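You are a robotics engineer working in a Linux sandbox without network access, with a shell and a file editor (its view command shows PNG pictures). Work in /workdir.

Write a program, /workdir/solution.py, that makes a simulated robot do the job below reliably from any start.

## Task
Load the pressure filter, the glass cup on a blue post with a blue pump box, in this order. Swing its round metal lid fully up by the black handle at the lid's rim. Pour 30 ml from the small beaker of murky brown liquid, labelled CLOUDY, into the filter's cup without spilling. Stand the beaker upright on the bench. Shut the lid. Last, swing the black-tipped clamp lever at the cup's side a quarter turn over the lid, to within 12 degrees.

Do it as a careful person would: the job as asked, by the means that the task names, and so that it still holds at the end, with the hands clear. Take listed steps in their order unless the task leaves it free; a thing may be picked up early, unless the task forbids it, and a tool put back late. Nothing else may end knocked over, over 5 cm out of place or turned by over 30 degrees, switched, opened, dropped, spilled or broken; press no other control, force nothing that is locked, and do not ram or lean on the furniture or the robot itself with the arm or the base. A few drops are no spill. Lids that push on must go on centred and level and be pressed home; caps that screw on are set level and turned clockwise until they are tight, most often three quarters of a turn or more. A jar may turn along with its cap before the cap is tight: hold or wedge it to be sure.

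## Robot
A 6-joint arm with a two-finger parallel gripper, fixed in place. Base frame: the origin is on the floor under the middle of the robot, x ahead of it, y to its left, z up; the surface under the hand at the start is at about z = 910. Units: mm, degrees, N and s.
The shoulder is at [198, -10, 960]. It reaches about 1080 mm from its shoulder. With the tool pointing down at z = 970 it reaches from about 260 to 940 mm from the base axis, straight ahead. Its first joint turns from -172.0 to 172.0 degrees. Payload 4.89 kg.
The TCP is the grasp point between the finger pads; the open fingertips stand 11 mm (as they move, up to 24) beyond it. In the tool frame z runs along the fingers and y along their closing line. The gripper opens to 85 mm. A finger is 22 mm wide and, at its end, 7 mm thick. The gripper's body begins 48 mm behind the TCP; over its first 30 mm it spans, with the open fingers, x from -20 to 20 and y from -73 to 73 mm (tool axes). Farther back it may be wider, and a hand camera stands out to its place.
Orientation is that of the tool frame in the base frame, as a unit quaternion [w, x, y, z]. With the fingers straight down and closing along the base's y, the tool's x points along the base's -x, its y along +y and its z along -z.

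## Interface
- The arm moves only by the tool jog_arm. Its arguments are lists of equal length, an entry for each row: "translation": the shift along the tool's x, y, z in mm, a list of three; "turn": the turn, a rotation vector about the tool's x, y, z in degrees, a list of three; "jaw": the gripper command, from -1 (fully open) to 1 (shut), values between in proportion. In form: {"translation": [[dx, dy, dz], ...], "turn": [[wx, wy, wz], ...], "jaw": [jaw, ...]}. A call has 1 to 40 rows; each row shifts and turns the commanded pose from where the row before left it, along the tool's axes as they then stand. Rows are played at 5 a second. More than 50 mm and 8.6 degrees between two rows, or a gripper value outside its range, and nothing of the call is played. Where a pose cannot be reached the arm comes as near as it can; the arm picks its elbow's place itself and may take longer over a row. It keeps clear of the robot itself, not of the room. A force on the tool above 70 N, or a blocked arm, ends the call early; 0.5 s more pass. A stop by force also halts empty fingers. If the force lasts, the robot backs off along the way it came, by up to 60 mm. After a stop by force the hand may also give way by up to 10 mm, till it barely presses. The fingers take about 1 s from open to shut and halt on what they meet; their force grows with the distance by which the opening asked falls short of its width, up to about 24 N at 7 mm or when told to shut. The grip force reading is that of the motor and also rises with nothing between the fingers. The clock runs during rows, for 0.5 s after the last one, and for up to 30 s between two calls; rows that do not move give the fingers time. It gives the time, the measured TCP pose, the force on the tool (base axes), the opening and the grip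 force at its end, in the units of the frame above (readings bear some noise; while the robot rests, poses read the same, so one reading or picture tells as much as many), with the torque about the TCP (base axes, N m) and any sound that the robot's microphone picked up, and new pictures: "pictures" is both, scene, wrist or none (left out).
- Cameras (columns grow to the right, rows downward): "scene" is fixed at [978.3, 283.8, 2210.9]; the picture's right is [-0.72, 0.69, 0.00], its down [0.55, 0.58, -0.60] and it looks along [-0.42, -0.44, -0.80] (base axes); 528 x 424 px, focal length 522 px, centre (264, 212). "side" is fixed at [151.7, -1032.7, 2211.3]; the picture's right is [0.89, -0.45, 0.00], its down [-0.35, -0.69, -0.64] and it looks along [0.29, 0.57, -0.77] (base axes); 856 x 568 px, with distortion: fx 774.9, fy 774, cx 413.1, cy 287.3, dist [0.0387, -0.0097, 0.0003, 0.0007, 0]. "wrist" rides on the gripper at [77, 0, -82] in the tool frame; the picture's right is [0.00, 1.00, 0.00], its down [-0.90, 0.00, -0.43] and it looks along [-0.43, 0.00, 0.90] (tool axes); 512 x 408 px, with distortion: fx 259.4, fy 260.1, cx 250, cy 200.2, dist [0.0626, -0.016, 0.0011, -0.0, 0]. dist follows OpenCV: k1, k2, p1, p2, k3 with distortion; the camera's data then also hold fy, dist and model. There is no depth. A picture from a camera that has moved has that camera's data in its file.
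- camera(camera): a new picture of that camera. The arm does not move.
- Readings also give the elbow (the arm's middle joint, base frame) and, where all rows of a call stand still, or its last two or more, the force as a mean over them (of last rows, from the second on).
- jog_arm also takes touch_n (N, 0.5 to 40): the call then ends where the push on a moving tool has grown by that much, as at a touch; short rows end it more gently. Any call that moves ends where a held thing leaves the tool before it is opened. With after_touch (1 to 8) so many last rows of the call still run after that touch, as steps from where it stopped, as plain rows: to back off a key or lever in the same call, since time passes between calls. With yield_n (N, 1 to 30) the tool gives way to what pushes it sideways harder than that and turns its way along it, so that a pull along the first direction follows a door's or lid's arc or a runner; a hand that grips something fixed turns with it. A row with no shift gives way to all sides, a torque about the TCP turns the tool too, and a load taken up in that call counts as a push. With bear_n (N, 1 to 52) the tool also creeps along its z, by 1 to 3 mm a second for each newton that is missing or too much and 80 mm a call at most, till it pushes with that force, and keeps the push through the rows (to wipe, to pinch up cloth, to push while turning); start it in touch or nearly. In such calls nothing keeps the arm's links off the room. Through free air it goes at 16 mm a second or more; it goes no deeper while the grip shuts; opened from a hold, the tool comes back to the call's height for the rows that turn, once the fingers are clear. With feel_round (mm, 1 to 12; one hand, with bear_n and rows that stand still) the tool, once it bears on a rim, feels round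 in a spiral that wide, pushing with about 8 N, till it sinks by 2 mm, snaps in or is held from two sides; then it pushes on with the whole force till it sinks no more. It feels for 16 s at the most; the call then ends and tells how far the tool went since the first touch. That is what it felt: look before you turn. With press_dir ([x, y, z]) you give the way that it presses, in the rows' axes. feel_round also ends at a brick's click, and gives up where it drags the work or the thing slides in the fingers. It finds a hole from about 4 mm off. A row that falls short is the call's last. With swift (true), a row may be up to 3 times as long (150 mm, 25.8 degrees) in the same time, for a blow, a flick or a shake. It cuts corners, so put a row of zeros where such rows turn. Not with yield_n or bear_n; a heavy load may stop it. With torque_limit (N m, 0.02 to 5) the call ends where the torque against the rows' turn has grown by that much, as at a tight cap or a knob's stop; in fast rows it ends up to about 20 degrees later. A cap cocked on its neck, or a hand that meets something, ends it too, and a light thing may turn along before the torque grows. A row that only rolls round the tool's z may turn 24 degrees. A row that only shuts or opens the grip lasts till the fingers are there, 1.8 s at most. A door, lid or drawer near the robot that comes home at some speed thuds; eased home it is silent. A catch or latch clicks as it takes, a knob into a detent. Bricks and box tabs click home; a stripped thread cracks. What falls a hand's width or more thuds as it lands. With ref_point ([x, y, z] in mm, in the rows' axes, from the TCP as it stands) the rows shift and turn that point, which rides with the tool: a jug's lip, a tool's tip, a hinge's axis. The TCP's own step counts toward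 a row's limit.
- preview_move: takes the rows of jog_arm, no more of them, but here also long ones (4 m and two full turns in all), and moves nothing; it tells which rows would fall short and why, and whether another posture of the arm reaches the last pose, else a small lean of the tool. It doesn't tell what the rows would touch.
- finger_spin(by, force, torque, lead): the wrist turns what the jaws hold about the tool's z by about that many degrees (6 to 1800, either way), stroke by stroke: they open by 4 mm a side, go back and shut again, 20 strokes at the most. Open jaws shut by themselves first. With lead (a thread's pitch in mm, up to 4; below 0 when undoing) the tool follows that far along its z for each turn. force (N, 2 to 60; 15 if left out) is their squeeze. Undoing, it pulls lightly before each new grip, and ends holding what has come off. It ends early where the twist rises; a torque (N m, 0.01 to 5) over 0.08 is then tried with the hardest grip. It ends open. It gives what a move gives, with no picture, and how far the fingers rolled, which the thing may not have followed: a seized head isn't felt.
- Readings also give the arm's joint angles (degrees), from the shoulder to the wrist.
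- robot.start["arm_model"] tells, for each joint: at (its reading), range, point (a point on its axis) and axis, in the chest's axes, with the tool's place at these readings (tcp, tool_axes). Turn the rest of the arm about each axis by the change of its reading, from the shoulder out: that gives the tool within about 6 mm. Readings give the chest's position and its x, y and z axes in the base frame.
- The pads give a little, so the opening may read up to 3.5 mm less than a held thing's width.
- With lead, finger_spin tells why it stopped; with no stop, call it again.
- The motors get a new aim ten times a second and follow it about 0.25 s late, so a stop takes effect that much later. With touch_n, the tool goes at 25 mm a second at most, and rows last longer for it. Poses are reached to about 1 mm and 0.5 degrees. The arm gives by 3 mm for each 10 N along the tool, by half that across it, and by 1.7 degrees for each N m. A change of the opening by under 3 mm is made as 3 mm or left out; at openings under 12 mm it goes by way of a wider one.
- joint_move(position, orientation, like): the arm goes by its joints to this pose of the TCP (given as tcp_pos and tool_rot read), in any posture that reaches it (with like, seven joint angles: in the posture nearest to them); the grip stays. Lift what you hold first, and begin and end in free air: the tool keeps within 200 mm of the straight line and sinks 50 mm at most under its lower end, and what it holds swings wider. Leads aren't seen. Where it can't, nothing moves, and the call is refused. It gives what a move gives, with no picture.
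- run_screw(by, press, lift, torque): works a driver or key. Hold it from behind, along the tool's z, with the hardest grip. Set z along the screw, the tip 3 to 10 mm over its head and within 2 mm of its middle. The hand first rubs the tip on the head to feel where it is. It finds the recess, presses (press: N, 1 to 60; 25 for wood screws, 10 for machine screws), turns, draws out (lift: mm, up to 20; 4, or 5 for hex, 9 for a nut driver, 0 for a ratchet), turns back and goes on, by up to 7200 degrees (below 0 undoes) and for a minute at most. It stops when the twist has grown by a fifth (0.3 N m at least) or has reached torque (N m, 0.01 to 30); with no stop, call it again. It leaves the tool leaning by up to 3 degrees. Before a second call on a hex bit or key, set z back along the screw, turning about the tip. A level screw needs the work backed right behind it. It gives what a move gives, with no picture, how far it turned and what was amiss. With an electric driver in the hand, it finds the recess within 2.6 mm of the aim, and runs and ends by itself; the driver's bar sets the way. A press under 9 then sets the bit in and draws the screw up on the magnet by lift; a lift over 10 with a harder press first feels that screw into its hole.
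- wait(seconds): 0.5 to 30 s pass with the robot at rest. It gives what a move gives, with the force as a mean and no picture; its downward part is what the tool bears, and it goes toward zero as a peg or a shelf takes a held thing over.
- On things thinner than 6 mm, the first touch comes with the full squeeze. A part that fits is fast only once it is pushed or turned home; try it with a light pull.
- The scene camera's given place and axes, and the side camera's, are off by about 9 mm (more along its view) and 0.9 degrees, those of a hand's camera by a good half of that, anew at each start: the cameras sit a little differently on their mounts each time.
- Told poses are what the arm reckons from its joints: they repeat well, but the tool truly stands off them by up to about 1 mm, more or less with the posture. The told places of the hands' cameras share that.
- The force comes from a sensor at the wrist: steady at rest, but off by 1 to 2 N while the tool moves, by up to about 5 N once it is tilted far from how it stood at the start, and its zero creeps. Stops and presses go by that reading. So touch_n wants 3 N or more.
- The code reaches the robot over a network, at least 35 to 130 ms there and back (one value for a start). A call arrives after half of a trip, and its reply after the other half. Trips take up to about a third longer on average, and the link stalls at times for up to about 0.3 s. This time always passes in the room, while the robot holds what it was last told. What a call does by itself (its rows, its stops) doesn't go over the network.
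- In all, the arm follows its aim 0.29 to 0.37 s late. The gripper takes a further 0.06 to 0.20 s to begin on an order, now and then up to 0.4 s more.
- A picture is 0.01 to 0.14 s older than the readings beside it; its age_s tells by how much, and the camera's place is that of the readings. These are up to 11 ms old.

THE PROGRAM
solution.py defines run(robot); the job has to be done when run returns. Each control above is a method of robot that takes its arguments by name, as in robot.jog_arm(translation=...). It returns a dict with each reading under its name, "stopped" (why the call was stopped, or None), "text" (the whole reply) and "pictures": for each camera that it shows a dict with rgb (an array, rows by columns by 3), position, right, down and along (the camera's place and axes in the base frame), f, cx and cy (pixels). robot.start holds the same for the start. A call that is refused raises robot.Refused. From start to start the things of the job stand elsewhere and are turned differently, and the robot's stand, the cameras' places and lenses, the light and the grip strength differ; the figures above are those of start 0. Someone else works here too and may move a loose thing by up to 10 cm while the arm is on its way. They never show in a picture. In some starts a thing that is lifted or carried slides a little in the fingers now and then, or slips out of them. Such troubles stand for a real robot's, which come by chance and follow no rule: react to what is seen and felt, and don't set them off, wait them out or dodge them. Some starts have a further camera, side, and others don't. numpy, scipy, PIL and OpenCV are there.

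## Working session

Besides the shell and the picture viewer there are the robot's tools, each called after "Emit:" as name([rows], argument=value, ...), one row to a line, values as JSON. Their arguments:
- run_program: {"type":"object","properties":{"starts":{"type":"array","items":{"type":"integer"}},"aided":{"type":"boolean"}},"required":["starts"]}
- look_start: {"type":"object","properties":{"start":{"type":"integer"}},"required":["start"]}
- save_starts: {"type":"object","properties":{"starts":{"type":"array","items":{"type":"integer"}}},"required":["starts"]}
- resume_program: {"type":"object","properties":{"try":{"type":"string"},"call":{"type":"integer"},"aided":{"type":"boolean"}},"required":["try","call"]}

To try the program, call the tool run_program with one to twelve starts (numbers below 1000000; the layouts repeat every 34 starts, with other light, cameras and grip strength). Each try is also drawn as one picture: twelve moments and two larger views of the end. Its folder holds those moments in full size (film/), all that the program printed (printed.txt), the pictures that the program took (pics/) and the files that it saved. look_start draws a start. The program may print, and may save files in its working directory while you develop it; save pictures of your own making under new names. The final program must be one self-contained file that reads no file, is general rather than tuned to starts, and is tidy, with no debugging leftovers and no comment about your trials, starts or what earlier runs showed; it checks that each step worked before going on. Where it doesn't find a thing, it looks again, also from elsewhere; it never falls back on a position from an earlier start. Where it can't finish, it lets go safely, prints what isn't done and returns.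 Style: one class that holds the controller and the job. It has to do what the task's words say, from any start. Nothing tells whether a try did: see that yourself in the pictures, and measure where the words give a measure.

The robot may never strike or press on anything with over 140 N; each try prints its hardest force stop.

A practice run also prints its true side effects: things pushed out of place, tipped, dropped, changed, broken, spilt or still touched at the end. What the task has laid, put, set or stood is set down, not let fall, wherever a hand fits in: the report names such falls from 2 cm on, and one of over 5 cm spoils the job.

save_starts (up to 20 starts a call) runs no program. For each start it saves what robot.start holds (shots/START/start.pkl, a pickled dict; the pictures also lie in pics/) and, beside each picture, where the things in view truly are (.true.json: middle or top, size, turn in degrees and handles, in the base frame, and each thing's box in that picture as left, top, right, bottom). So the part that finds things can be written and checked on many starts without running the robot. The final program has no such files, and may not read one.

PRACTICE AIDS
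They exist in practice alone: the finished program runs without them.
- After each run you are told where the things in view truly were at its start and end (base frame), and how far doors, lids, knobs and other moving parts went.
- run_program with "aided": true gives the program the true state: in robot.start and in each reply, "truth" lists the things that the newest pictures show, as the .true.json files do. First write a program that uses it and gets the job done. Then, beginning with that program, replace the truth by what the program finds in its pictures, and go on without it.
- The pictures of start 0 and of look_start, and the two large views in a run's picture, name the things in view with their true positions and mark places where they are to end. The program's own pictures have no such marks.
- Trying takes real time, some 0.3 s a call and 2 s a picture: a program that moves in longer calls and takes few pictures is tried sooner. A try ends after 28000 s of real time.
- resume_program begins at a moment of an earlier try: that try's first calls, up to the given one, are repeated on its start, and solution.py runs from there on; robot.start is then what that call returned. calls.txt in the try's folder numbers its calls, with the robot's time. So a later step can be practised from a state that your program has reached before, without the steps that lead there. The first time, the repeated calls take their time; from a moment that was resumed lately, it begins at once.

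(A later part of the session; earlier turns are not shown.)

```bash
cd /workdir && cat p_0head.py p_1model.py
```

```text
"""Load the pressure filter: open its lid, pour in 30 ml from the beaker, shut and clamp it.

Units are mm, degrees, N and ml.  A pose is a 4 x 4 matrix.  The filter's frame has its origin on
the bench under the middle of the cup, x towards the lid's hinge, y towards the pump box and z up.
"""
import cv2
import numpy as np
from scipy.spatial.transform import Rotation


def pose(shift=(0, 0, 0), turn=(0, 0, 0)):
    """The pose with this position and rotation vector."""
    matrix = np.eye(4)
    matrix[:3, :3] = Rotation.from_rotvec(np.array(turn, float), degrees=True).as_matrix()
    matrix[:3, 3] = shift
    return matrix


def turn_of(matrix):
    """The rotation vector of a pose."""
    return Rotation.from_matrix(matrix[:3, :3]).as_rotvec(degrees=True)


def about(point, turn):
    """The motion that turns about an axis through this point."""
    return pose(point, turn) @ pose(-np.array(point, float))


def apply(matrix, points):
    return np.asarray(points, float) @ matrix[:3, :3].T + matrix[:3, 3]


def apply_each(matrices, points):
    return points @ matrices[:, :3, :3].transpose(0, 2, 1) + matrices[:, None, :3, 3]


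def unit(vectors):
    return vectors / np.maximum(np.linalg.norm(vectors, axis=-1, keepdims=True), 1e-9)


def hand(point, heading, pitch, roll=0.0):
    """The tool at a point, pointing `pitch` below level; with no roll its camera is underneath."""
    return (pose(point, (0, 0, heading)) @ pose(turn=(0, 90 + pitch, 0))
            @ pose(turn=(0, 0, roll)))


def circle(radius, height, count=48):
    """Points and tangents of a level circle about the z axis."""
    angle = np.linspace(0, 2 * np.pi, count, endpoint=False)
    cos, sin, zero = np.cos(angle), np.sin(angle), np.zeros(count)
    return np.c_[radius * cos, radius * sin, zero + height], np.c_[-sin, cos, zero]


def box(low, high, rounding=0.0, look=None):
    """A solid is a box, swollen by `radius` in its own x and y and by `rounding` all round."""
    low, high = np.array(low, float), np.array(high, float)
    return dict(pose=pose((low + high) / 2), half=(high - low) / 2 - rounding, radius=0.0,
                rounding=rounding, look=look)


def drum(x, y, bottom, top, radius, look=None):
    return dict(pose=pose((x, y, (bottom + top) / 2)), half=np.array([0, 0, (top - bottom) / 2]),
                radius=radius, rounding=0.0, look=look)


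def rod(start, end, radius, look=None):
    start, end = np.array(start, float), np.array(end, float)
    frame = pose((start + end) / 2)
    frame[:3, :3] = Rotation.align_vectors([end - start], [[0, 0, 1]])[0].as_matrix()
    return dict(pose=frame, half=np.array([0, 0, np.linalg.norm(end - start) / 2]), radius=0.0,
                rounding=radius, look=look)


def moved(matrix, solids):
    return [dict(solid, pose=matrix @ solid["pose"]) for solid in solids]


def distance(points, solids):
    """The signed distance from each point to the nearest of the solids."""
    nearest = np.full(points.shape[:-1], np.inf)
    for solid in solids:
        over = np.abs((points - solid["pose"][:3, 3]) @ solid["pose"][:3, :3]) - solid["half"]
        x, y, z = over[..., 0], over[..., 1], over[..., 2]
        flat = (np.hypot(np.maximum(x, 0), np.maximum(y, 0)) + np.minimum(np.maximum(x, y), 0)
                - solid["radius"])
        full = np.hypot(np.maximum(flat, 0), np.maximum(z, 0)) + np.minimum(np.maximum(flat, z), 0)
        nearest = np.minimum(nearest, full - solid["rounding"])
    return nearest


def hidden(points, eye, solids):
    """Which of the points have a solid between them and the eye."""
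    steps = np.r_[np.arange(1.5, 20, 1.5), np.arange(20, 260, 4)]
    towards = unit(eye - points)
    return distance(points[:, None] + towards[:, None] * steps[:, None], solids).min(1) < -0.3


def outline(solids, eye, spacing=4.0):
    """The visible edges of the solids that have a look: points, outward directions and looks."""
    found = []
    for solid in (s for s in solids if s["look"]):
        half, frame, lines = solid["half"], solid["pose"], []
        for axis in np.flatnonzero(half > 0):
            count = int(np.clip(2 * half[axis] / spacing, 2, 16))
            along = np.eye(3)[axis]
            run = np.linspace(-1, 1, 2 * count + 1)[1::2, None] * along * half[axis]
            corners = {tuple(half * (1 - along) * np.roll([0, a, b], axis) + 0.0)
                       for a in (-1, 1) for b in (-1, 1)}
            lines += [(run + corner, np.tile(along, (count, 1)),
                       solid["radius"] + solid["rounding"]) for corner in corners]
        if solid["radius"]:
            lines += [(*circle(solid["radius"], z), 0.0) for z in (-half[2], half[2])]
        for points, tangents, radius in lines:
            points, tangents = apply(frame, points), tangents @ frame[:3, :3].T
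            sight = points - eye
            across = unit(np.cross(tangents, sight))
            reach = np.linalg.norm(np.cross(tangents, sight), axis=1, keepdims=True)
            lean = radius / np.maximum(reach, radius + 1)
            back = unit(np.cross(tangents, across))
            for side in (-1, 1):
                out = side * across * np.sqrt(1 - lean ** 2) + back * lean
                rim = points + radius * out
                free = ~hidden(rim + out, eye, solids) & (distance(rim + out, solids) > 0.3)
                free &= ~hidden(rim + 0.1 * out, eye, solids)
                found += [(p, o, solid["look"]) for p, o in zip(rim[free], out[free])]
    points, outward, looks = zip(*found) if found else ((), (), ())
    return np.reshape(points, (-1, 3)), np.reshape(outward, (-1, 3)), np.array(looks, str)


def project(view, eye, points):
    """The pixels of the points for this picture's lens at the pose `eye`; NaN behind it."""
    local = (np.asarray(points, float) - eye[:3, 3]) @ eye[:3, :3]
    depth = np.where(local[..., 2] > 1, local[..., 2], np.nan)
    x, y = local[..., 0] / depth, local[..., 1] / depth
    k1, k2, p1, p2, k3 = view["dist"]
    r2 = np.minimum(x * x + y * y, 3.0)
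    gain = 1 + r2 * (k1 + r2 * (k2 + r2 * k3))
    return np.stack([x * gain + 2 * p1 * x * y + p2 * (r2 + 2 * x * x),
                     y * gain + p1 * (r2 + 2 * y * y) + 2 * p2 * x * y],
                    -1) * view["focal"] + view["centre"]


def sample(image, pixels):
    """The image's values at the pixels; NaN outside it."""
    flat = np.nan_to_num(pixels.reshape(-1, 2), nan=-9.0).clip(-9, 9999).astype(np.float32)
    count = len(flat)
    flat = np.pad(flat, ((0, 1024 - count % 1024), (0, 0))).reshape(-1, 1024, 2)
    values = cv2.remap(image, flat, None, cv2.INTER_LINEAR, borderValue=(np.nan,) * 4)
    return values.reshape(-1, *image.shape[2:])[:count].reshape(pixels.shape[:-1] + image.shape[2:])


def ray_to_level(view, eye, pixel, height):
    """Where the line of sight through a pixel meets a level plane; None if it points upward."""
    ideal = cv2.undistortPoints(((pixel - view["centre"]) / view["focal"]).reshape(1, 1, 2),
                                np.eye(3), view["dist"]).ravel()
    ray = eye[:3, :3] @ np.r_[ideal, 1]
    return eye[:3, 3] + ray * (height - eye[2, 3]) / ray[2] if ray[2] < -0.1 else None


def make_view(picture):
    """A picture with its lens, its camera's pose and a map of how well each pixel has each look."""
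    eye = pose(picture["position"])
    eye[:3, :3] = Rotation.from_matrix(
        np.array([picture["right"], picture["down"], picture["along"]]).T).as_matrix()
    rgb = cv2.GaussianBlur(picture["rgb"].astype(np.float32), (0, 0), 0.7)
    log = np.log(rgb + 10)
    tint = log - log.mean(2, keepdims=True)
    lit = (rgb.min(2) > 50) & (rgb.max(2) < 245)
    plain = tint[lit] if lit.sum() > 500 else tint.reshape(-1, 3)
    cast = np.median(plain, 0)
    for _ in range(3):
        off = np.linalg.norm(plain - cast, axis=1)
        cast = np.median(plain[off <= np.quantile(off, 0.5)], 0)
    red, green, blue = np.moveaxis(tint - cast, 2, 0)
    grey = rgb.mean(2)
    level = np.median(grey[lit]) if lit.any() else 100.0
    maps = dict(blue=np.minimum((blue - red - 0.2) / 0.2, (blue - green) / 0.06),
                green=(np.minimum(green - red, green - blue) - 0.1) / 0.12,
                dark=(0.6 - grey / level) / 0.2,
                brown=np.min([(red - blue - 0.05) / 0.1, (0.65 - red + blue) / 0.1,
                              (red - green + 0.04) / 0.04, (green - blue - 0.01) / 0.04,
                              (1.25 - grey / level) / 0.25], 0))
    strokes = np.tanh((cv2.GaussianBlur(log.mean(2), (0, 0), 2.5) - log.mean(2)) / 0.12)
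    return dict(rgb=rgb, grey=grey, log=log, strokes=strokes, eye=eye,
                maps={look: values.clip(0, 1).astype(np.float32) for look, values in maps.items()},
                focal=np.array([picture["f"], picture.get("fy") or picture["f"]], float),
                centre=np.array([picture["cx"], picture["cy"]]) - 0.5,
                dist=np.zeros(5) if picture.get("dist") is None else np.array(picture["dist"], float))


def band_contrast(grey):
    """How much a pale or dark band stands out; the last axis holds five samples across it."""
    middle, sides = grey[..., 1:4].mean(-1), grey[..., ::4]
    return np.abs(middle - sides.mean(-1)) - 0.35 * np.abs(sides[..., 0] - sides[..., 1])


def across_band(half_width):
    """Where those samples lie, in pixels from the middle of a band."""
    return half_width[..., None] * np.array([-1, -0.6, 0, 0.6, 1]) + np.array([-1.7, 0, 0, 0, 1.7])


def snap_to_edges(view, eye, points, outward, looks, reach):
    """Search across each edge for its look: which are in view and found, their pixels and normals."""
    pixels = project(view, eye, points)
    per_mm = (project(view, eye, points + 0.2 * outward) - pixels) / 0.2
    normals, offsets = unit(per_mm), np.arange(-reach, reach + 0.01, 0.5)

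    def profile(image, taps):
        along = offsets[:, None] + taps[..., None, :]
        return sample(image, pixels[:, None, None] + normals[:, None, None] * along[..., None])

    if np.all(looks == "ring"):
        response = band_contrast(profile(view["grey"], across_band(1.1 * np.linalg.norm(per_mm, axis=1))))
    else:
        rise = np.diff(profile(view["rgb"], np.array([-1.0, 1.0])), axis=2)[:, :, 0]
        responses = dict(dark=rise.mean(2), pale=-rise.mean(2), blue=rise[..., 0] - rise[..., 2],
                         green=(rise[..., 0] + rise[..., 2]) / 2 - rise[..., 1] + 0.2 * rise.mean(2))
        response = np.select([looks[:, None] == look for look in responses], list(responses.values()),
                             np.abs(rise).mean(2))
    seen = np.isfinite(response).all(1)
    response = np.nan_to_num(response)
    best = np.argmax(response * np.exp(-0.5 * (offsets / reach) ** 2), 1).clip(1, len(offsets) - 2)
    before, peak, after = (response[np.arange(len(best)), best + k] for k in (-1, 0, 1))
    bend = np.maximum(2 * peak - before - after, 1e-3)
    shift = offsets[best] + 0.25 * ((after - before) / bend).clip(-2, 2)
    return seen, seen & (peak > 6), pixels + normals * shift[:, None], normals


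# The shapes of the apparatus.  A look says how an edge shows in a picture.
HINGE, LID_SWING = np.array([68.0, 0, 240]), 100.0
BAR = np.array([-57.7, 0, 264.3])
KNOB, CLAMP_SWING = np.array([0, -63.1, 262.0]), 90.0
CUP_RIM = 229.0
LID = [drum(0, 0, 230.4, 240, 49.7, "any"), rod(BAR - (0, 16, 0), BAR + (0, 16, 0), 4.3, "dark"),
       box((43, -11, 236), (68, 11, 243))]
for hand_side in (-1, 1):
    LID += [rod((-39.9, 22 * hand_side, 240), (-53.1, 22 * hand_side, 258), 4.3, "dark"),
            rod((-53.1, 22 * hand_side, 258), BAR + (0, 16 * hand_side, 0), 4.3)]
CLAMP = [box((-17.3, -66.9, 250), (17.3, -59.3, 272.3), 2, "dark"), box((-29, -69, 242), (19, -57, 254))]
STAND = [box((-49.6, 62, 4), (98.4, 159.4, 114), 7, "blue"),
         box((58, -17.8, 4), (85.7, 17.8, 232.2), 3, "blue"),
         drum(0, 0, 176.3, 176.5, 37.9, "pale"), drum(0, 0, 156, 174, 54), drum(0, -63, 160, 245, 6),
         box((-8, -71, 158), (8, -50, 170)), rod((68, -23, 240), (68, 23, 240), 3),
         rod((60, 112, 112), (66, 100, 210), 5), rod((66, 100, 210), (70, 17, 215), 5),
         box((-82, 118, 50), (-50, 133, 70)), box((-80, -79, 0), (121, 170, 4))]
CUP = [drum(0, 0, 174, CUP_RIM, 45)]
PRESS = [box((-130, -115, 0), (100, 115, 12.5), 2, "green"),
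         box((-41, -99.5, 113), (80, 99.5, 131), 2, "green"), box((-5, -112, 335), (47, 112, 385)),
         drum(20, -88, 5, 360, 10.6, "any"), drum(20, 88, 5, 360, 10.6, "any"), drum(20, 0, 128, 160, 60),
         rod((-45, 0, 135), (-103, 0, 122), 6), drum(20, 0, 241, 275, 50), drum(20, 0, 270, 450, 20),
         drum(20, 0, 445, 470, 95), drum(-60, 0, 455, 535, 14)]
# Spaces that the arm keeps out of: the wall, its fittings and the other equipment on the bench.
BENCH = [box((-290, -1100, -900), (330, 2600, 0))]
ROOM = [box((316, -1100, 0), (400, 2600, 1500)), box((265, -1100, 335), (316, 2600, 430)),
        box((235, -310, 440), (316, -190, 600)), box((30, 110, 635), (316, 2600, 1500)),
        box((-200, -1100, 0), (316, -340, 300)), box((-120, -1100, 0), (316, -400, 450)),
        box((-290, -340, 0), (316, -120, 150)), box((-290, 600, 0), (316, 2600, 45)),
        box((-230, 780, 0), (316, 2600, 420))]
# The robot's own camera mast, in the base frame, and the stretch of bench not yet looked at.
MAST = [drum(-90, -170, 700, 1500, 35), drum(-70, -170, 1480, 1600, 115)]
UNSEEN = [box((-140, 320, 0), (316, 2600, 560))]
BENCH_HEIGHT = 910.0

# The beaker: its outside, and the radius and floor of its inside.
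BEAKER_HEIGHT, BEAKER_RIM, BEAKER_WIDTH = 71.8, 27.5, 53.0
BORE, FLOOR = 24.7, 5.0
# The label's word, the scale's lines and its numbers: from and to (degrees), height and half height.
PRINT = ([(-81, -15, 42, 2.8)] + [(0, (28, 16)[k % 2], 5.1 + 5.22 * k, 0) for k in range(1, 11)]
         + [(42, 58, 5.1 + 10.44 * k, 2.2) for k in range(1, 6)])

# A short pour has to go FLOW_LAG degrees past the tilt at which the rest would stand at the brim.
DOSE, DOSE_MARGIN, FLOW_LAG = 30.0, 3.0, 1.8
# Ways to grip the beaker: the hand's pitch and the height on the glass.
GRIPS = [(45, 43.0), (50, 39.5), (55, 35.0), (60, 30.0)]
GRIP_OPENING, APPROACH, LIFT = 72.0, 70.0, 32.0
# How the beaker tends to slide in the fingers, and how far it can before its rim leaves them.
SLIDE_SPREAD, LONGEST_SLIDE = np.array([5, 0.8, 6, 0.6, 3, 3]), 47.0
CAMERA = np.array([77.0, 0, -82])
MOUNT_SPREAD = [5, 5, 5, 0.6, 0.6, 0.6]


def filter_solids(lid=0.0, clamp=0.0):
    return (STAND + moved(about(HINGE, (0, lid, 0)), LID) + moved(about(KNOB, (0, 0, -clamp)), CLAMP))


def hand_balls(opening):
    """Balls (x, y, z, radius) in the tool's frame that cover the gripper and its camera."""
    half = opening / 2
    tip = np.interp(opening, [0, 30, 50, 70, 85], [24, 23, 20.5, 16, 11])
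    elbow = np.interp(opening, [0, 50, 85], [50, 57, 62])
    balls = [(0, 0, -70, 24), (0, 0, -100, 39), (0, 0, -125, 41), (-50, 0, -85, 21),
             (-50, 0, -110, 21), (84, 0, -97, 26), (58, 0, -112, 16)]
    for side in (-1, 1):
        balls += [(x, side * (half + 3.5), tip - back, 4.5) for x in (-7, 7) for back in (4, 12, 22, 32)]
        balls += [(0, side * (half + 11), tip - 28, 9), (0, side * (half + 14), tip - 45, 14),
                  (0, side * (half + 14 + elbow) / 2, tip / 2 - 58, 15), (0, side * elbow, -78, 14),
                  (0, side * 30, -72, 22), (0, side * 38, -95, 18)]
    return np.array(balls, float)


def between(start, end, step=20.0, turn=4.0):
    """Poses along the straight way from one pose to another, without the first."""
    swing = turn_of(np.linalg.inv(start) @ end)
    shift = end[:3, 3] - start[:3, 3]
    count = int(np.ceil(max(np.linalg.norm(shift) / step, np.linalg.norm(swing) / turn, 1e-6)))
    return [pose(shift * part) @ start @ pose(turn=swing * part)
            for part in np.arange(1, count + 1) / count]


def beaker_rings(count):
    """Points and tangents of the beaker's rim and foot, which show as pale or grey bands."""
    rim, foot = circle(BEAKER_RIM, BEAKER_HEIGHT, count), circle(25.9, 2.0, count)
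    return np.r_[rim[0], foot[0]], np.r_[rim[1], foot[1]]


def rings_in_sight(points, eye):
    """The whole rim can be seen, but only the near side of the foot."""
    return (points[:, 2] > 10) | (unit(eye[..., :2]) @ points[:, :2].T > 10)


def beaker_edges(eye):
    points, tangents = beaker_rings(64)
    shown = rings_in_sight(points, eye)
    return points[shown], unit(np.cross(tangents, points - eye))[shown], np.full(shown.sum(), "ring")


def print_spots(margin, step):
    """Spots (angle, height) that cover the beaker's print, and which of them lie on thin lines."""
    parts = [np.mgrid[start - 2 * margin:end + 2 * margin + 0.01:2.2 * step,
                      height - half - margin:height + half + margin + 0.01:step].reshape(2, -1).T
             for start, end, height, half in PRINT]
    thin = np.repeat([half == 0 for *_, half in PRINT], [len(part) for part in parts])
    return np.concatenate(parts), thin


def on_wall(spots):
    angle, radius = np.radians(spots[..., 0]), BEAKER_WIDTH / 2
    return np.stack([radius * np.cos(angle), radius * np.sin(angle), spots[..., 1]], -1)


def facing(points, eye):
    """How squarely the beaker's wall faces the eye at these points; below 0 on its far side."""
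    return (unit(eye - points) * points)[..., :2].sum(-1) / (BEAKER_WIDTH / 2)


def brimful_tilt(volume):
    """The tilt at which the beaker holds just this much."""
    x, tilts = np.linspace(-BORE, BORE, 200), np.arange(40, 89.0, 0.5)
    depths = BEAKER_HEIGHT - FLOOR - np.outer(np.tan(np.radians(tilts)), BORE - x)
    volumes = np.maximum(depths, 0) @ (2 * np.sqrt(BORE ** 2 - x ** 2)) * (x[1] - x[0]) / 1000
    return np.interp(-volume, -volumes, tilts)
```

```bash
cd /workdir && cat p_3beaker.py
```

```text
    # The lid and the clamp

    def joint_angle(self, view, parts, pivot, axis, span, expected):
        """The angle within a span at which a part with a black handle fits a view best, or None."""
        def place(angle):
            return about(pivot, np.multiply(axis, angle))

        if view is None:
            return None
        angles = np.arange(span[0], span[1] + 1, 3.0)
        scores = [self.match_colours([view], parts, place(angle), np.zeros((1, 3)))[0] for angle in angles]
        fitted, share = max((self.fit([view], lambda eye: outline(parts, eye, 2.5),
                                      lambda v: pose(v[1:]) @ place(rough + v[0]), [5, 1, 1, 1], (5, 3))
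                             for rough in (angles[np.argmax(scores)], expected)), key=lambda fit: fit[1])
        return turn_of(fitted) @ axis if share > 0.4 else None

    def measure_lid(self):
        """Look at the lid from one side and note how far it is open."""
        for headings in ((-45, -35, 40), (40, 30), (-20, 20)):
            view = self.look_at((25, 0, 280), [(heading, pitch, 250)
                                               for heading in headings for pitch in (45, 55)])
            angle = self.joint_angle(view, LID, HINGE, (0, 1, 0), (-3, 105), self.lid)
            if angle is not None:
                self.lid = float(np.clip(angle, 0, LID_SWING))
                return angle
        raise Trouble("the lid could not be made out")

    def measure_clamp(self):
        """Look down on the clamp and note how far it is turned."""
        for heading in (0, 25, -25):
            view = self.look_at(KNOB, [(heading, pitch, 190) for pitch in (80, 70, 60)])
            angle = self.joint_angle(view, CLAMP, KNOB, (0, 0, -1), (-12, 102), self.clamp)
            if angle is not None:
                self.clamp = float(angle)
                return angle
        raise Trouble("the clamp could not be made out")

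    def take_handle(self, grip, opening, thickness):
        """Slide the fingers over a handle and shut them; where they bump, try a little to each side."""
        self.set_jaws(opening)
        if not self.travel(grip @ pose((0, 0, -45))):
            raise Trouble("there is no clear way to a handle")
        for aside in (0, 2.5, -2.5):
            way = [grip @ pose((0, aside, -back)) for back in (40, 0)]
            if self.glide(way, step=15, touch_n=10) and abs(self.set_jaws(0) - thickness) < 4:
                return True
            self.leave_handle(opening)
        return False

    def leave_handle(self, opening):
        self.set_jaws(opening)
        self.glide([self.tool @ pose((0, 0, -45))], step=20)

    def swing_lid(self, goal):
        """Swing the lid by its handle to an angle; the round bar turns a little in the fingers."""
        def grip(angle, shut_pitch, open_pitch, roll):
            pitch = np.interp(angle, [0, LID_SWING], [shut_pitch, open_pitch])
            return hand(apply(about(HINGE, (0, angle, 0)), BAR), 0, pitch, roll) @ pose((0, 0, -11))

        def room(style):
            path = [grip(angle, *style) for angle in np.linspace(0, LID_SWING, 11)]
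            path += [end @ pose((0, 0, -45)) for end in (path[0], path[-1])]
            return min(self.clearance(path, self.obstacles(lid=False), 18).min(), 10)

        style = max(((shut, lifted, roll) for lifted in (65, 60, 55, 50, 45) for shut in (25, 35, 45)
                     for roll in (90, -90)), key=room)
        if room(style) < 2:
            raise Trouble("the lid's handle is out of reach")
        if not self.take_handle(grip(self.lid, *style), 18, 7.5):
            return
        slow = np.sign(goal - self.lid) * min(8.0, abs(goal - self.lid) / 2)
        angles = np.r_[np.linspace(self.lid, self.lid + slow / 2, 4)[1:],
                       np.linspace(self.lid + slow / 2, goal - slow, 24)[1:],
                       np.linspace(goal - slow, goal, 9)[1:]]
        self.play([grip(angle, *style) for angle in angles])
        self.lid = float(np.clip(goal, 0, LID_SWING))
        self.leave_handle(18)

    def swing_clamp(self, goal):
        """Turn the clamp by its black tip to an angle."""
        def grip(angle, heading, pitch):
            return about(KNOB, (0, 0, -angle)) @ hand(KNOB, heading, pitch) @ pose((0, 0, -16))

        def room(style):
            path = [grip(angle, *style) for angle in np.linspace(0, 90, 7)]
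            path += [end @ pose((0, 0, -45)) for end in (path[0], path[-1])]
            return min(self.clearance(path, self.fixed, 26).min(), 20)

        style = max(((heading, pitch) for pitch in (90, 80, 100, 70, 110) for heading in (0, 180)),
                    key=room)
        if room(style) < 2:
            raise Trouble("the clamp is out of reach")
        if not self.take_handle(grip(self.clamp, *style), 26, 6.5):
            return
        self.play([grip(angle, *style) for angle in np.linspace(self.clamp, goal, 24)[1:]])
        self.clamp = goal
        self.leave_handle(26)

    # Finding and holding the beaker

    def ring_contrasts(self, view, places, count):
        """For each pose of the beaker and point of its rings: its contrast, if in sight, and px per mm."""
        eye = self.eye(view)
        points, tangents = beaker_rings(count)
        shown = rings_in_sight(points, (np.linalg.inv(places) @ eye)[:, :3, 3])
        points, tangents = apply_each(places, points), tangents @ places[:, :3, :3].transpose(0, 2, 1)
        shown &= ~self.behind_hand(view, points)
        pixels = project(view, eye, points)
        per_mm = project(view, eye, points + unit(np.cross(tangents, points - eye[:3, 3]))) - pixels
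        scale = np.linalg.norm(per_mm, axis=-1)
        taps = across_band(1.1 * scale)
        grey = sample(view["grey"], pixels[:, :, None] + unit(per_mm)[:, :, None] * taps[..., None])
        return np.nan_to_num(band_contrast(grey)).clip(0) * shown, shown, np.nan_to_num(scale, nan=1.0)

    def beaker_scores(self, view, places):
        """For each pose of the beaker, how well its rings show in a view and how brown it is inside."""
        contrasts, shown, scale = self.ring_contrasts(view, places, 24)
        rings = np.minimum(contrasts / np.minimum(14 * scale, 12), 1)
        inside = apply_each(places, np.concatenate([circle(14, z, 6)[0] for z in (6, 14, 22)]))
        brown = np.nan_to_num(sample(view["maps"]["brown"], project(view, self.eye(view), inside)))
        return rings.sum(1) / np.maximum(shown.sum(1), 24), brown.mean(1)

    def sightings(self, view, low, high):
        """The three likeliest (place, certainty, brownness) of a beaker on a part of the bench."""
        spots = np.mgrid[low[0]:high[0]:3.0, low[1]:high[1]:3.0, 0:1].reshape(3, -1).T
        spots = spots[~self.behind_hand(view, spots + (0, 0, 20))]
        spots = spots[distance(spots + (0, 0, 30), STAND + self.apparatus) > 15]
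        spots = spots[distance(spots + (0, 0, 160), ROOM) > 0]
        if len(spots) == 0:
            return []
        places = np.tile(np.eye(4), (len(spots), 1, 1))
        places[:, :3, 3] = spots
        rings, brown = np.concatenate([self.beaker_scores(view, part)
                                       for part in np.array_split(places, len(places) // 4000 + 1)], 1)
        scores, found = rings + 0.4 * brown, []
        while len(found) < 3 and scores.max() > 0.4:
            best = scores.argmax()
            place, share = self.fit([view], beaker_edges, lambda v: pose(spots[best] + v),
                                    [5, 5, 0.3], (5, 3))
            certainty = min(share, self.beaker_scores(view, place[None])[0][0])
            found.append((place[:3, 3] * (1, 1, 0), certainty, brown[best]))
            scores[np.linalg.norm(spots - spots[best], axis=1) < 40] = 0
        return found

    def beaker_near(self, view, spot, span):
        """The place and brownness of a beaker that shows clearly near a spot, or (None, 0)."""
        for reach in (9, span):
            for place, certainty, brown in self.sightings(view, spot - reach, spot + reach):
                if certainty > 0.48 - 0.2 * brown:
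                    return place, brown
        return None, 0.0

    def look_at_beaker(self, spot):
        """A view of a spot on the bench from well above the beaker's height, or None."""
        return self.look_at(spot + (0, 0, 30), [(heading, pitch, reach) for reach in (260, 330, 420)
                                               for pitch in (78, 65) for heading in (0, 20, -20, 40, -40)])

    def find_beaker(self):
        """Search the bench for the beaker with the brown liquid, and make sure of it from close by."""
        least_brown = 0.2 if self.filled is None else 0.06
        for y in (300, 440, 180, 600, 0, -200):
            view = self.look_over(y)
            if view is None:
                continue
            for spot, certainty, brown in self.sightings(view, (-290, y - 450), (290, y + 450)):
                if brown < 0.25 and certainty < 0.5:
                    continue
                self.beaker = spot
                close = self.look_at_beaker(spot)
                self.beaker, tint = (None, 0.0) if close is None else self.beaker_near(close, spot, 120)
                if self.beaker is not None and max(brown, tint) > least_brown:
                    return
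        raise Trouble("the beaker of brown liquid was not found")

    def beaker_stays(self, view):
        """Whether the beaker still stands where it stood; it is followed, or lost, if it was moved."""
        before = self.beaker
        self.beaker = self.beaker_near(view, before, 120)[0]
        return self.beaker is not None and np.linalg.norm(self.beaker - before) < 4

    def stances(self, spot, holds):
        """The (tool pose, hold) pairs with room round the beaker as it stands at a spot, best first."""
        styles = [(heading, rank) for rank in range(len(holds)) for heading in range(-105, 106, 3)]
        poses = np.array([pose(spot, (0, 0, heading)) @ np.linalg.inv(holds[rank])
                          for heading, rank in styles])
        gaps = np.min([self.clearance(pose((0, 0, lift)) @ poses @ pose((0, 0, -back)),
                                      self.obstacles(beaker=False), GRIP_OPENING)
                       for lift, back in ((0, 0), (0, 25), (0, 50), (0, APPROACH), (LIFT, 0))], 0)
        merit = np.minimum(gaps, 14) - [3 * rank + 0.04 * abs(heading) for heading, rank in styles]
        return [(poses[k], holds[styles[k][1]]) for k in np.argsort(merit)[::-1] if gaps[k] > 3]

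    def take_beaker(self):
        """Grip the beaker from the side, below its rim and with the camera level with it, and lift it."""
        holds = [pose((0, 0, 6)) @ np.linalg.inv(hand((0, 0, height), 0, pitch)) for pitch, height in GRIPS]
        for _ in range(6):
            self.set_jaws(GRIP_OPENING)
            view = None if self.beaker is None else self.look_at_beaker(self.beaker)
            if view is not None:
                self.beaker_stays(view)
            if self.beaker is None:
                self.find_beaker()
            grip, hold = next((stance for stance in self.stances(self.beaker, holds)[:12:3]
                               if self.travel(stance[0] @ pose((0, 0, -APPROACH)))), (None, None))
            if grip is None:
                raise Trouble("there is no room to grip the beaker")
            planned, before = self.beaker, self.picture()
            if not self.beaker_stays(before):
                continue
            grip = pose(self.beaker - planned) @ grip
            if (self.glide([grip @ pose((0, 0, -APPROACH)), grip], step=15, touch_n=10)
                    and self.beaker_in_jaws(self.picture(), hold) is not None
                    and abs(self.set_jaws(0) - BEAKER_WIDTH) < 4.5):
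                view = self.picture()
                self.held = self.gripped = self.beaker_in_jaws(view, hold)
                if self.held is not None:
                    self.learn_print(view, before)
                    self.glide([pose((0, 0, LIFT)) @ self.tool], step=12)
                    return
            self.leave_beaker()
        raise Trouble("the beaker could not be gripped")

    def leave_beaker(self):
        self.held = None
        self.set_jaws(GRIP_OPENING)
        self.glide([self.tool @ pose((0, 0, -APPROACH))], step=20)

    def hand_in(self, view):
        return np.linalg.inv(self.frame) @ view["tool"]

    def beaker_in_jaws(self, view, hold):
        """The exact hold, if the beaker stands between the fingers as planned; else None."""
        planned = self.hand_in(view) @ hold
        place, _ = self.fit([view], beaker_edges, lambda v: planned @ pose(v), [0.02, 2, 1], (7, 5, 3))
        if self.beaker_scores(view, place[None])[0][0] < 0.35 or abs(place[2, 3] - planned[2, 3]) > 3:
            return None
        return np.linalg.inv(self.hand_in(view)) @ place

    def strokes(self, view, points):
        """How much darker than their surroundings the points show, from -1 to 1."""
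        return np.nan_to_num(sample(view["strokes"], project(view, self.eye(view), points)))

    def learn_print(self, view, before):
        """Keep how the beaker's label and scale look in the hand; two views tell which way they face."""
        place, turns, scores = self.hand_in(view) @ self.held, np.arange(0, 360, 2.0), 0.0
        spots, thin = print_spots(0, 0.9)
        for each in (view, before):
            eye, found = apply(np.linalg.inv(place), self.eye(each)[:3, 3]), []
            for rise in np.arange(-1.5, 1.6, 0.5):
                points = on_wall(spots + np.c_[turns, 0 * turns + rise][:, None])
                weights = (np.abs(facing(points, eye)) + 0.2) * np.where(thin, 1, 0.4)
                found.append((self.strokes(each, apply(place, points)) * unit(weights)).sum(1))
            scores += np.max(found, 0)
        turn, eye = turns[scores.argmax()], apply(np.linalg.inv(place), self.eye(view)[:3, 3])
        points = on_wall(print_spots(1.2, 0.45)[0] + (turn, 0))
        sight, front = unit(eye - points), facing(points, eye)
        near = points - sight * (BEAKER_WIDTH * front / (1 - sight[:, 2] ** 2))[:, None]
        angle = (np.degrees(np.arctan2(near[:, 1], near[:, 0])) - turn + 180) % 360 - 180
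        covered = (front < 0) & (angle > -92) & (angle < 64)
        covered &= (angle > -7) | (np.abs(near[:, 2] - 42) < 11)
        weights = self.strokes(view, apply(place, points)) * (np.abs(front) + 0.05) * ~covered
        best = np.argsort(-np.abs(weights))[:600:2]
        self.pattern = points[best], weights[best] / np.abs(weights[best]).sum()
        self.slide = np.zeros(6)

    def slid_holds(self, slides):
        """The holds after these slides (shift and turn, in the beaker's axes) since it was gripped."""
        motions = np.tile(np.eye(4), (len(slides), 1, 1))
        motions[:, :3, :3] = Rotation.from_euler("XYZ", slides[:, 3:], degrees=True).as_matrix()
        motions[:, :3, 3] = slides[:, :3] + 43 * ((0, 0, 1) - motions[:, :3, 2])
        return self.gripped @ motions

    def slide_merits(self, view, slides):
        """How well each slide explains the view by the beaker's print, rings and brown bottom."""
        (points, weights), tool = self.pattern, self.hand_in(view)
        last, places = tool @ self.slid_holds(self.slide[None])[0], tool @ self.slid_holds(slides)
        dry = (points - (0, 0, 36)) @ last[2, :3] > 0
        weights = weights * (dry | (facing(points, apply(np.linalg.inv(last), self.eye(view)[:3, 3])) > 0))
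        printed = self.strokes(view, apply_each(places, points)) @ weights / max(np.abs(weights).sum(), 0.5)
        rings = np.tanh(self.ring_contrasts(view, places, 32)[0] / 20) @ np.repeat([0.0125, 0.035], 32)
        foot = on_wall(np.array([(angle, z) for z in (-4, 9) for angle in range(140, 221, 10)], float))
        colours = np.nan_to_num(sample(view["log"], project(view, self.eye(view), apply_each(places, foot))))
        warmth = (colours[..., 0] - colours[..., 2]).reshape(len(slides), 2, -1).mean(2)
        unlikely = np.minimum(0.03 * np.abs((slides - self.slide) / SLIDE_SPREAD).sum(1), 0.15)
        return (printed + rings + 0.2 * np.tanh((warmth[:, 1] - warmth[:, 0]) / 0.15)
                - unlikely - (slides[:, 2] > 8))

    def follow_hold(self, view):
        """Whether the beaker has slid in the fingers; its roll doesn't count, since the glass is round."""
        random = np.random.default_rng(0)
        near = [self.slide + random.normal(0, size * SLIDE_SPREAD, (count, 6))
                for size, count in ((0, 1), (0.1, 300), (0.3, 1500), (1, 7000))]
        far = random.normal(0, 0.8 * SLIDE_SPREAD, (16000, 6))
        far[:, :3] -= np.outer(random.uniform(0, LONGEST_SLIDE, 16000), (self.hand_in(view) @ self.held)[2, :3])
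        slides = np.concatenate(near + [far])
        scores = self.slide_merits(view, slides)
        unmoved = scores[0]
        for generation, count in enumerate(np.geomspace(300, 15, 14).astype(int)):
            best = np.argsort(-scores)[:count]
            first, second, third = slides[random.choice(best, (3, 900))]
            tried = (first + random.uniform(0, 0.5, (900, 1)) * (second - third)
                     + random.normal(0, (0.4, 0.3, 0.3, 0.3, 0.4, 1.0), (900, 6)) * 0.85 ** generation)
            slides, scores = np.r_[slides[best], tried], np.r_[scores[best], self.slide_merits(view, tried)]
        self.dbg = (scores.max().round(2).item(), unmoved.round(2).item())
        if scores.max() < unmoved + 0.12:
            return False
        before, self.slide = self.slide, slides[scores.argmax()]
        self.held = self.slid_holds(self.slide[None] * (1, 1, 1, 1, 1, 0))[0]
        return np.abs(self.slide - before)[:5].max() > 1.5

    def stand_beaker(self):
        """Lower the beaker onto its old place till it touches, let go and see that it stands."""
        self.follow_hold(self.picture())
        if not any(self.travel(pose((0, 0, LIFT)) @ stance)
                   for stance, _ in self.stances(self.beaker, [self.held])[:12:3]):
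            raise Trouble("there is no room to put the beaker down")
        touched = False
        for _ in range(6):
            self.follow_hold(self.picture())
            place = self.tool @ self.held
            height, heading = place[2, 3], np.degrees(np.arctan2(place[1, 0], place[0, 0]))
            if touched and height < 4 and place[2, 2] > np.cos(np.radians(6)):
                break
            stance = pose((*place[:2, 3], 0), (0, 0, heading)) @ np.linalg.inv(self.held)
            heights = np.r_[np.linspace(max(height, 6), 5, 8), np.arange(4, -10, -1.0)]
            self.play([pose((0, 0, each)) @ stance for each in heights], touch_n=4)
            touched = bool(self.reply["stopped"])
        else:
            raise Trouble("the bench was not felt under the beaker")
        self.beaker = place[:3, 3] * (1, 1, 0)
        self.leave_beaker()
        spot = self.beaker_near(self.picture(), self.beaker, 120)[0]
        if spot is None:
            view = self.look_at_beaker(self.beaker)
            spot = None if view is None else self.beaker_near(view, self.beaker, 120)[0]
        self.beaker = spot
        if spot is None:
            self.find_beaker()
```

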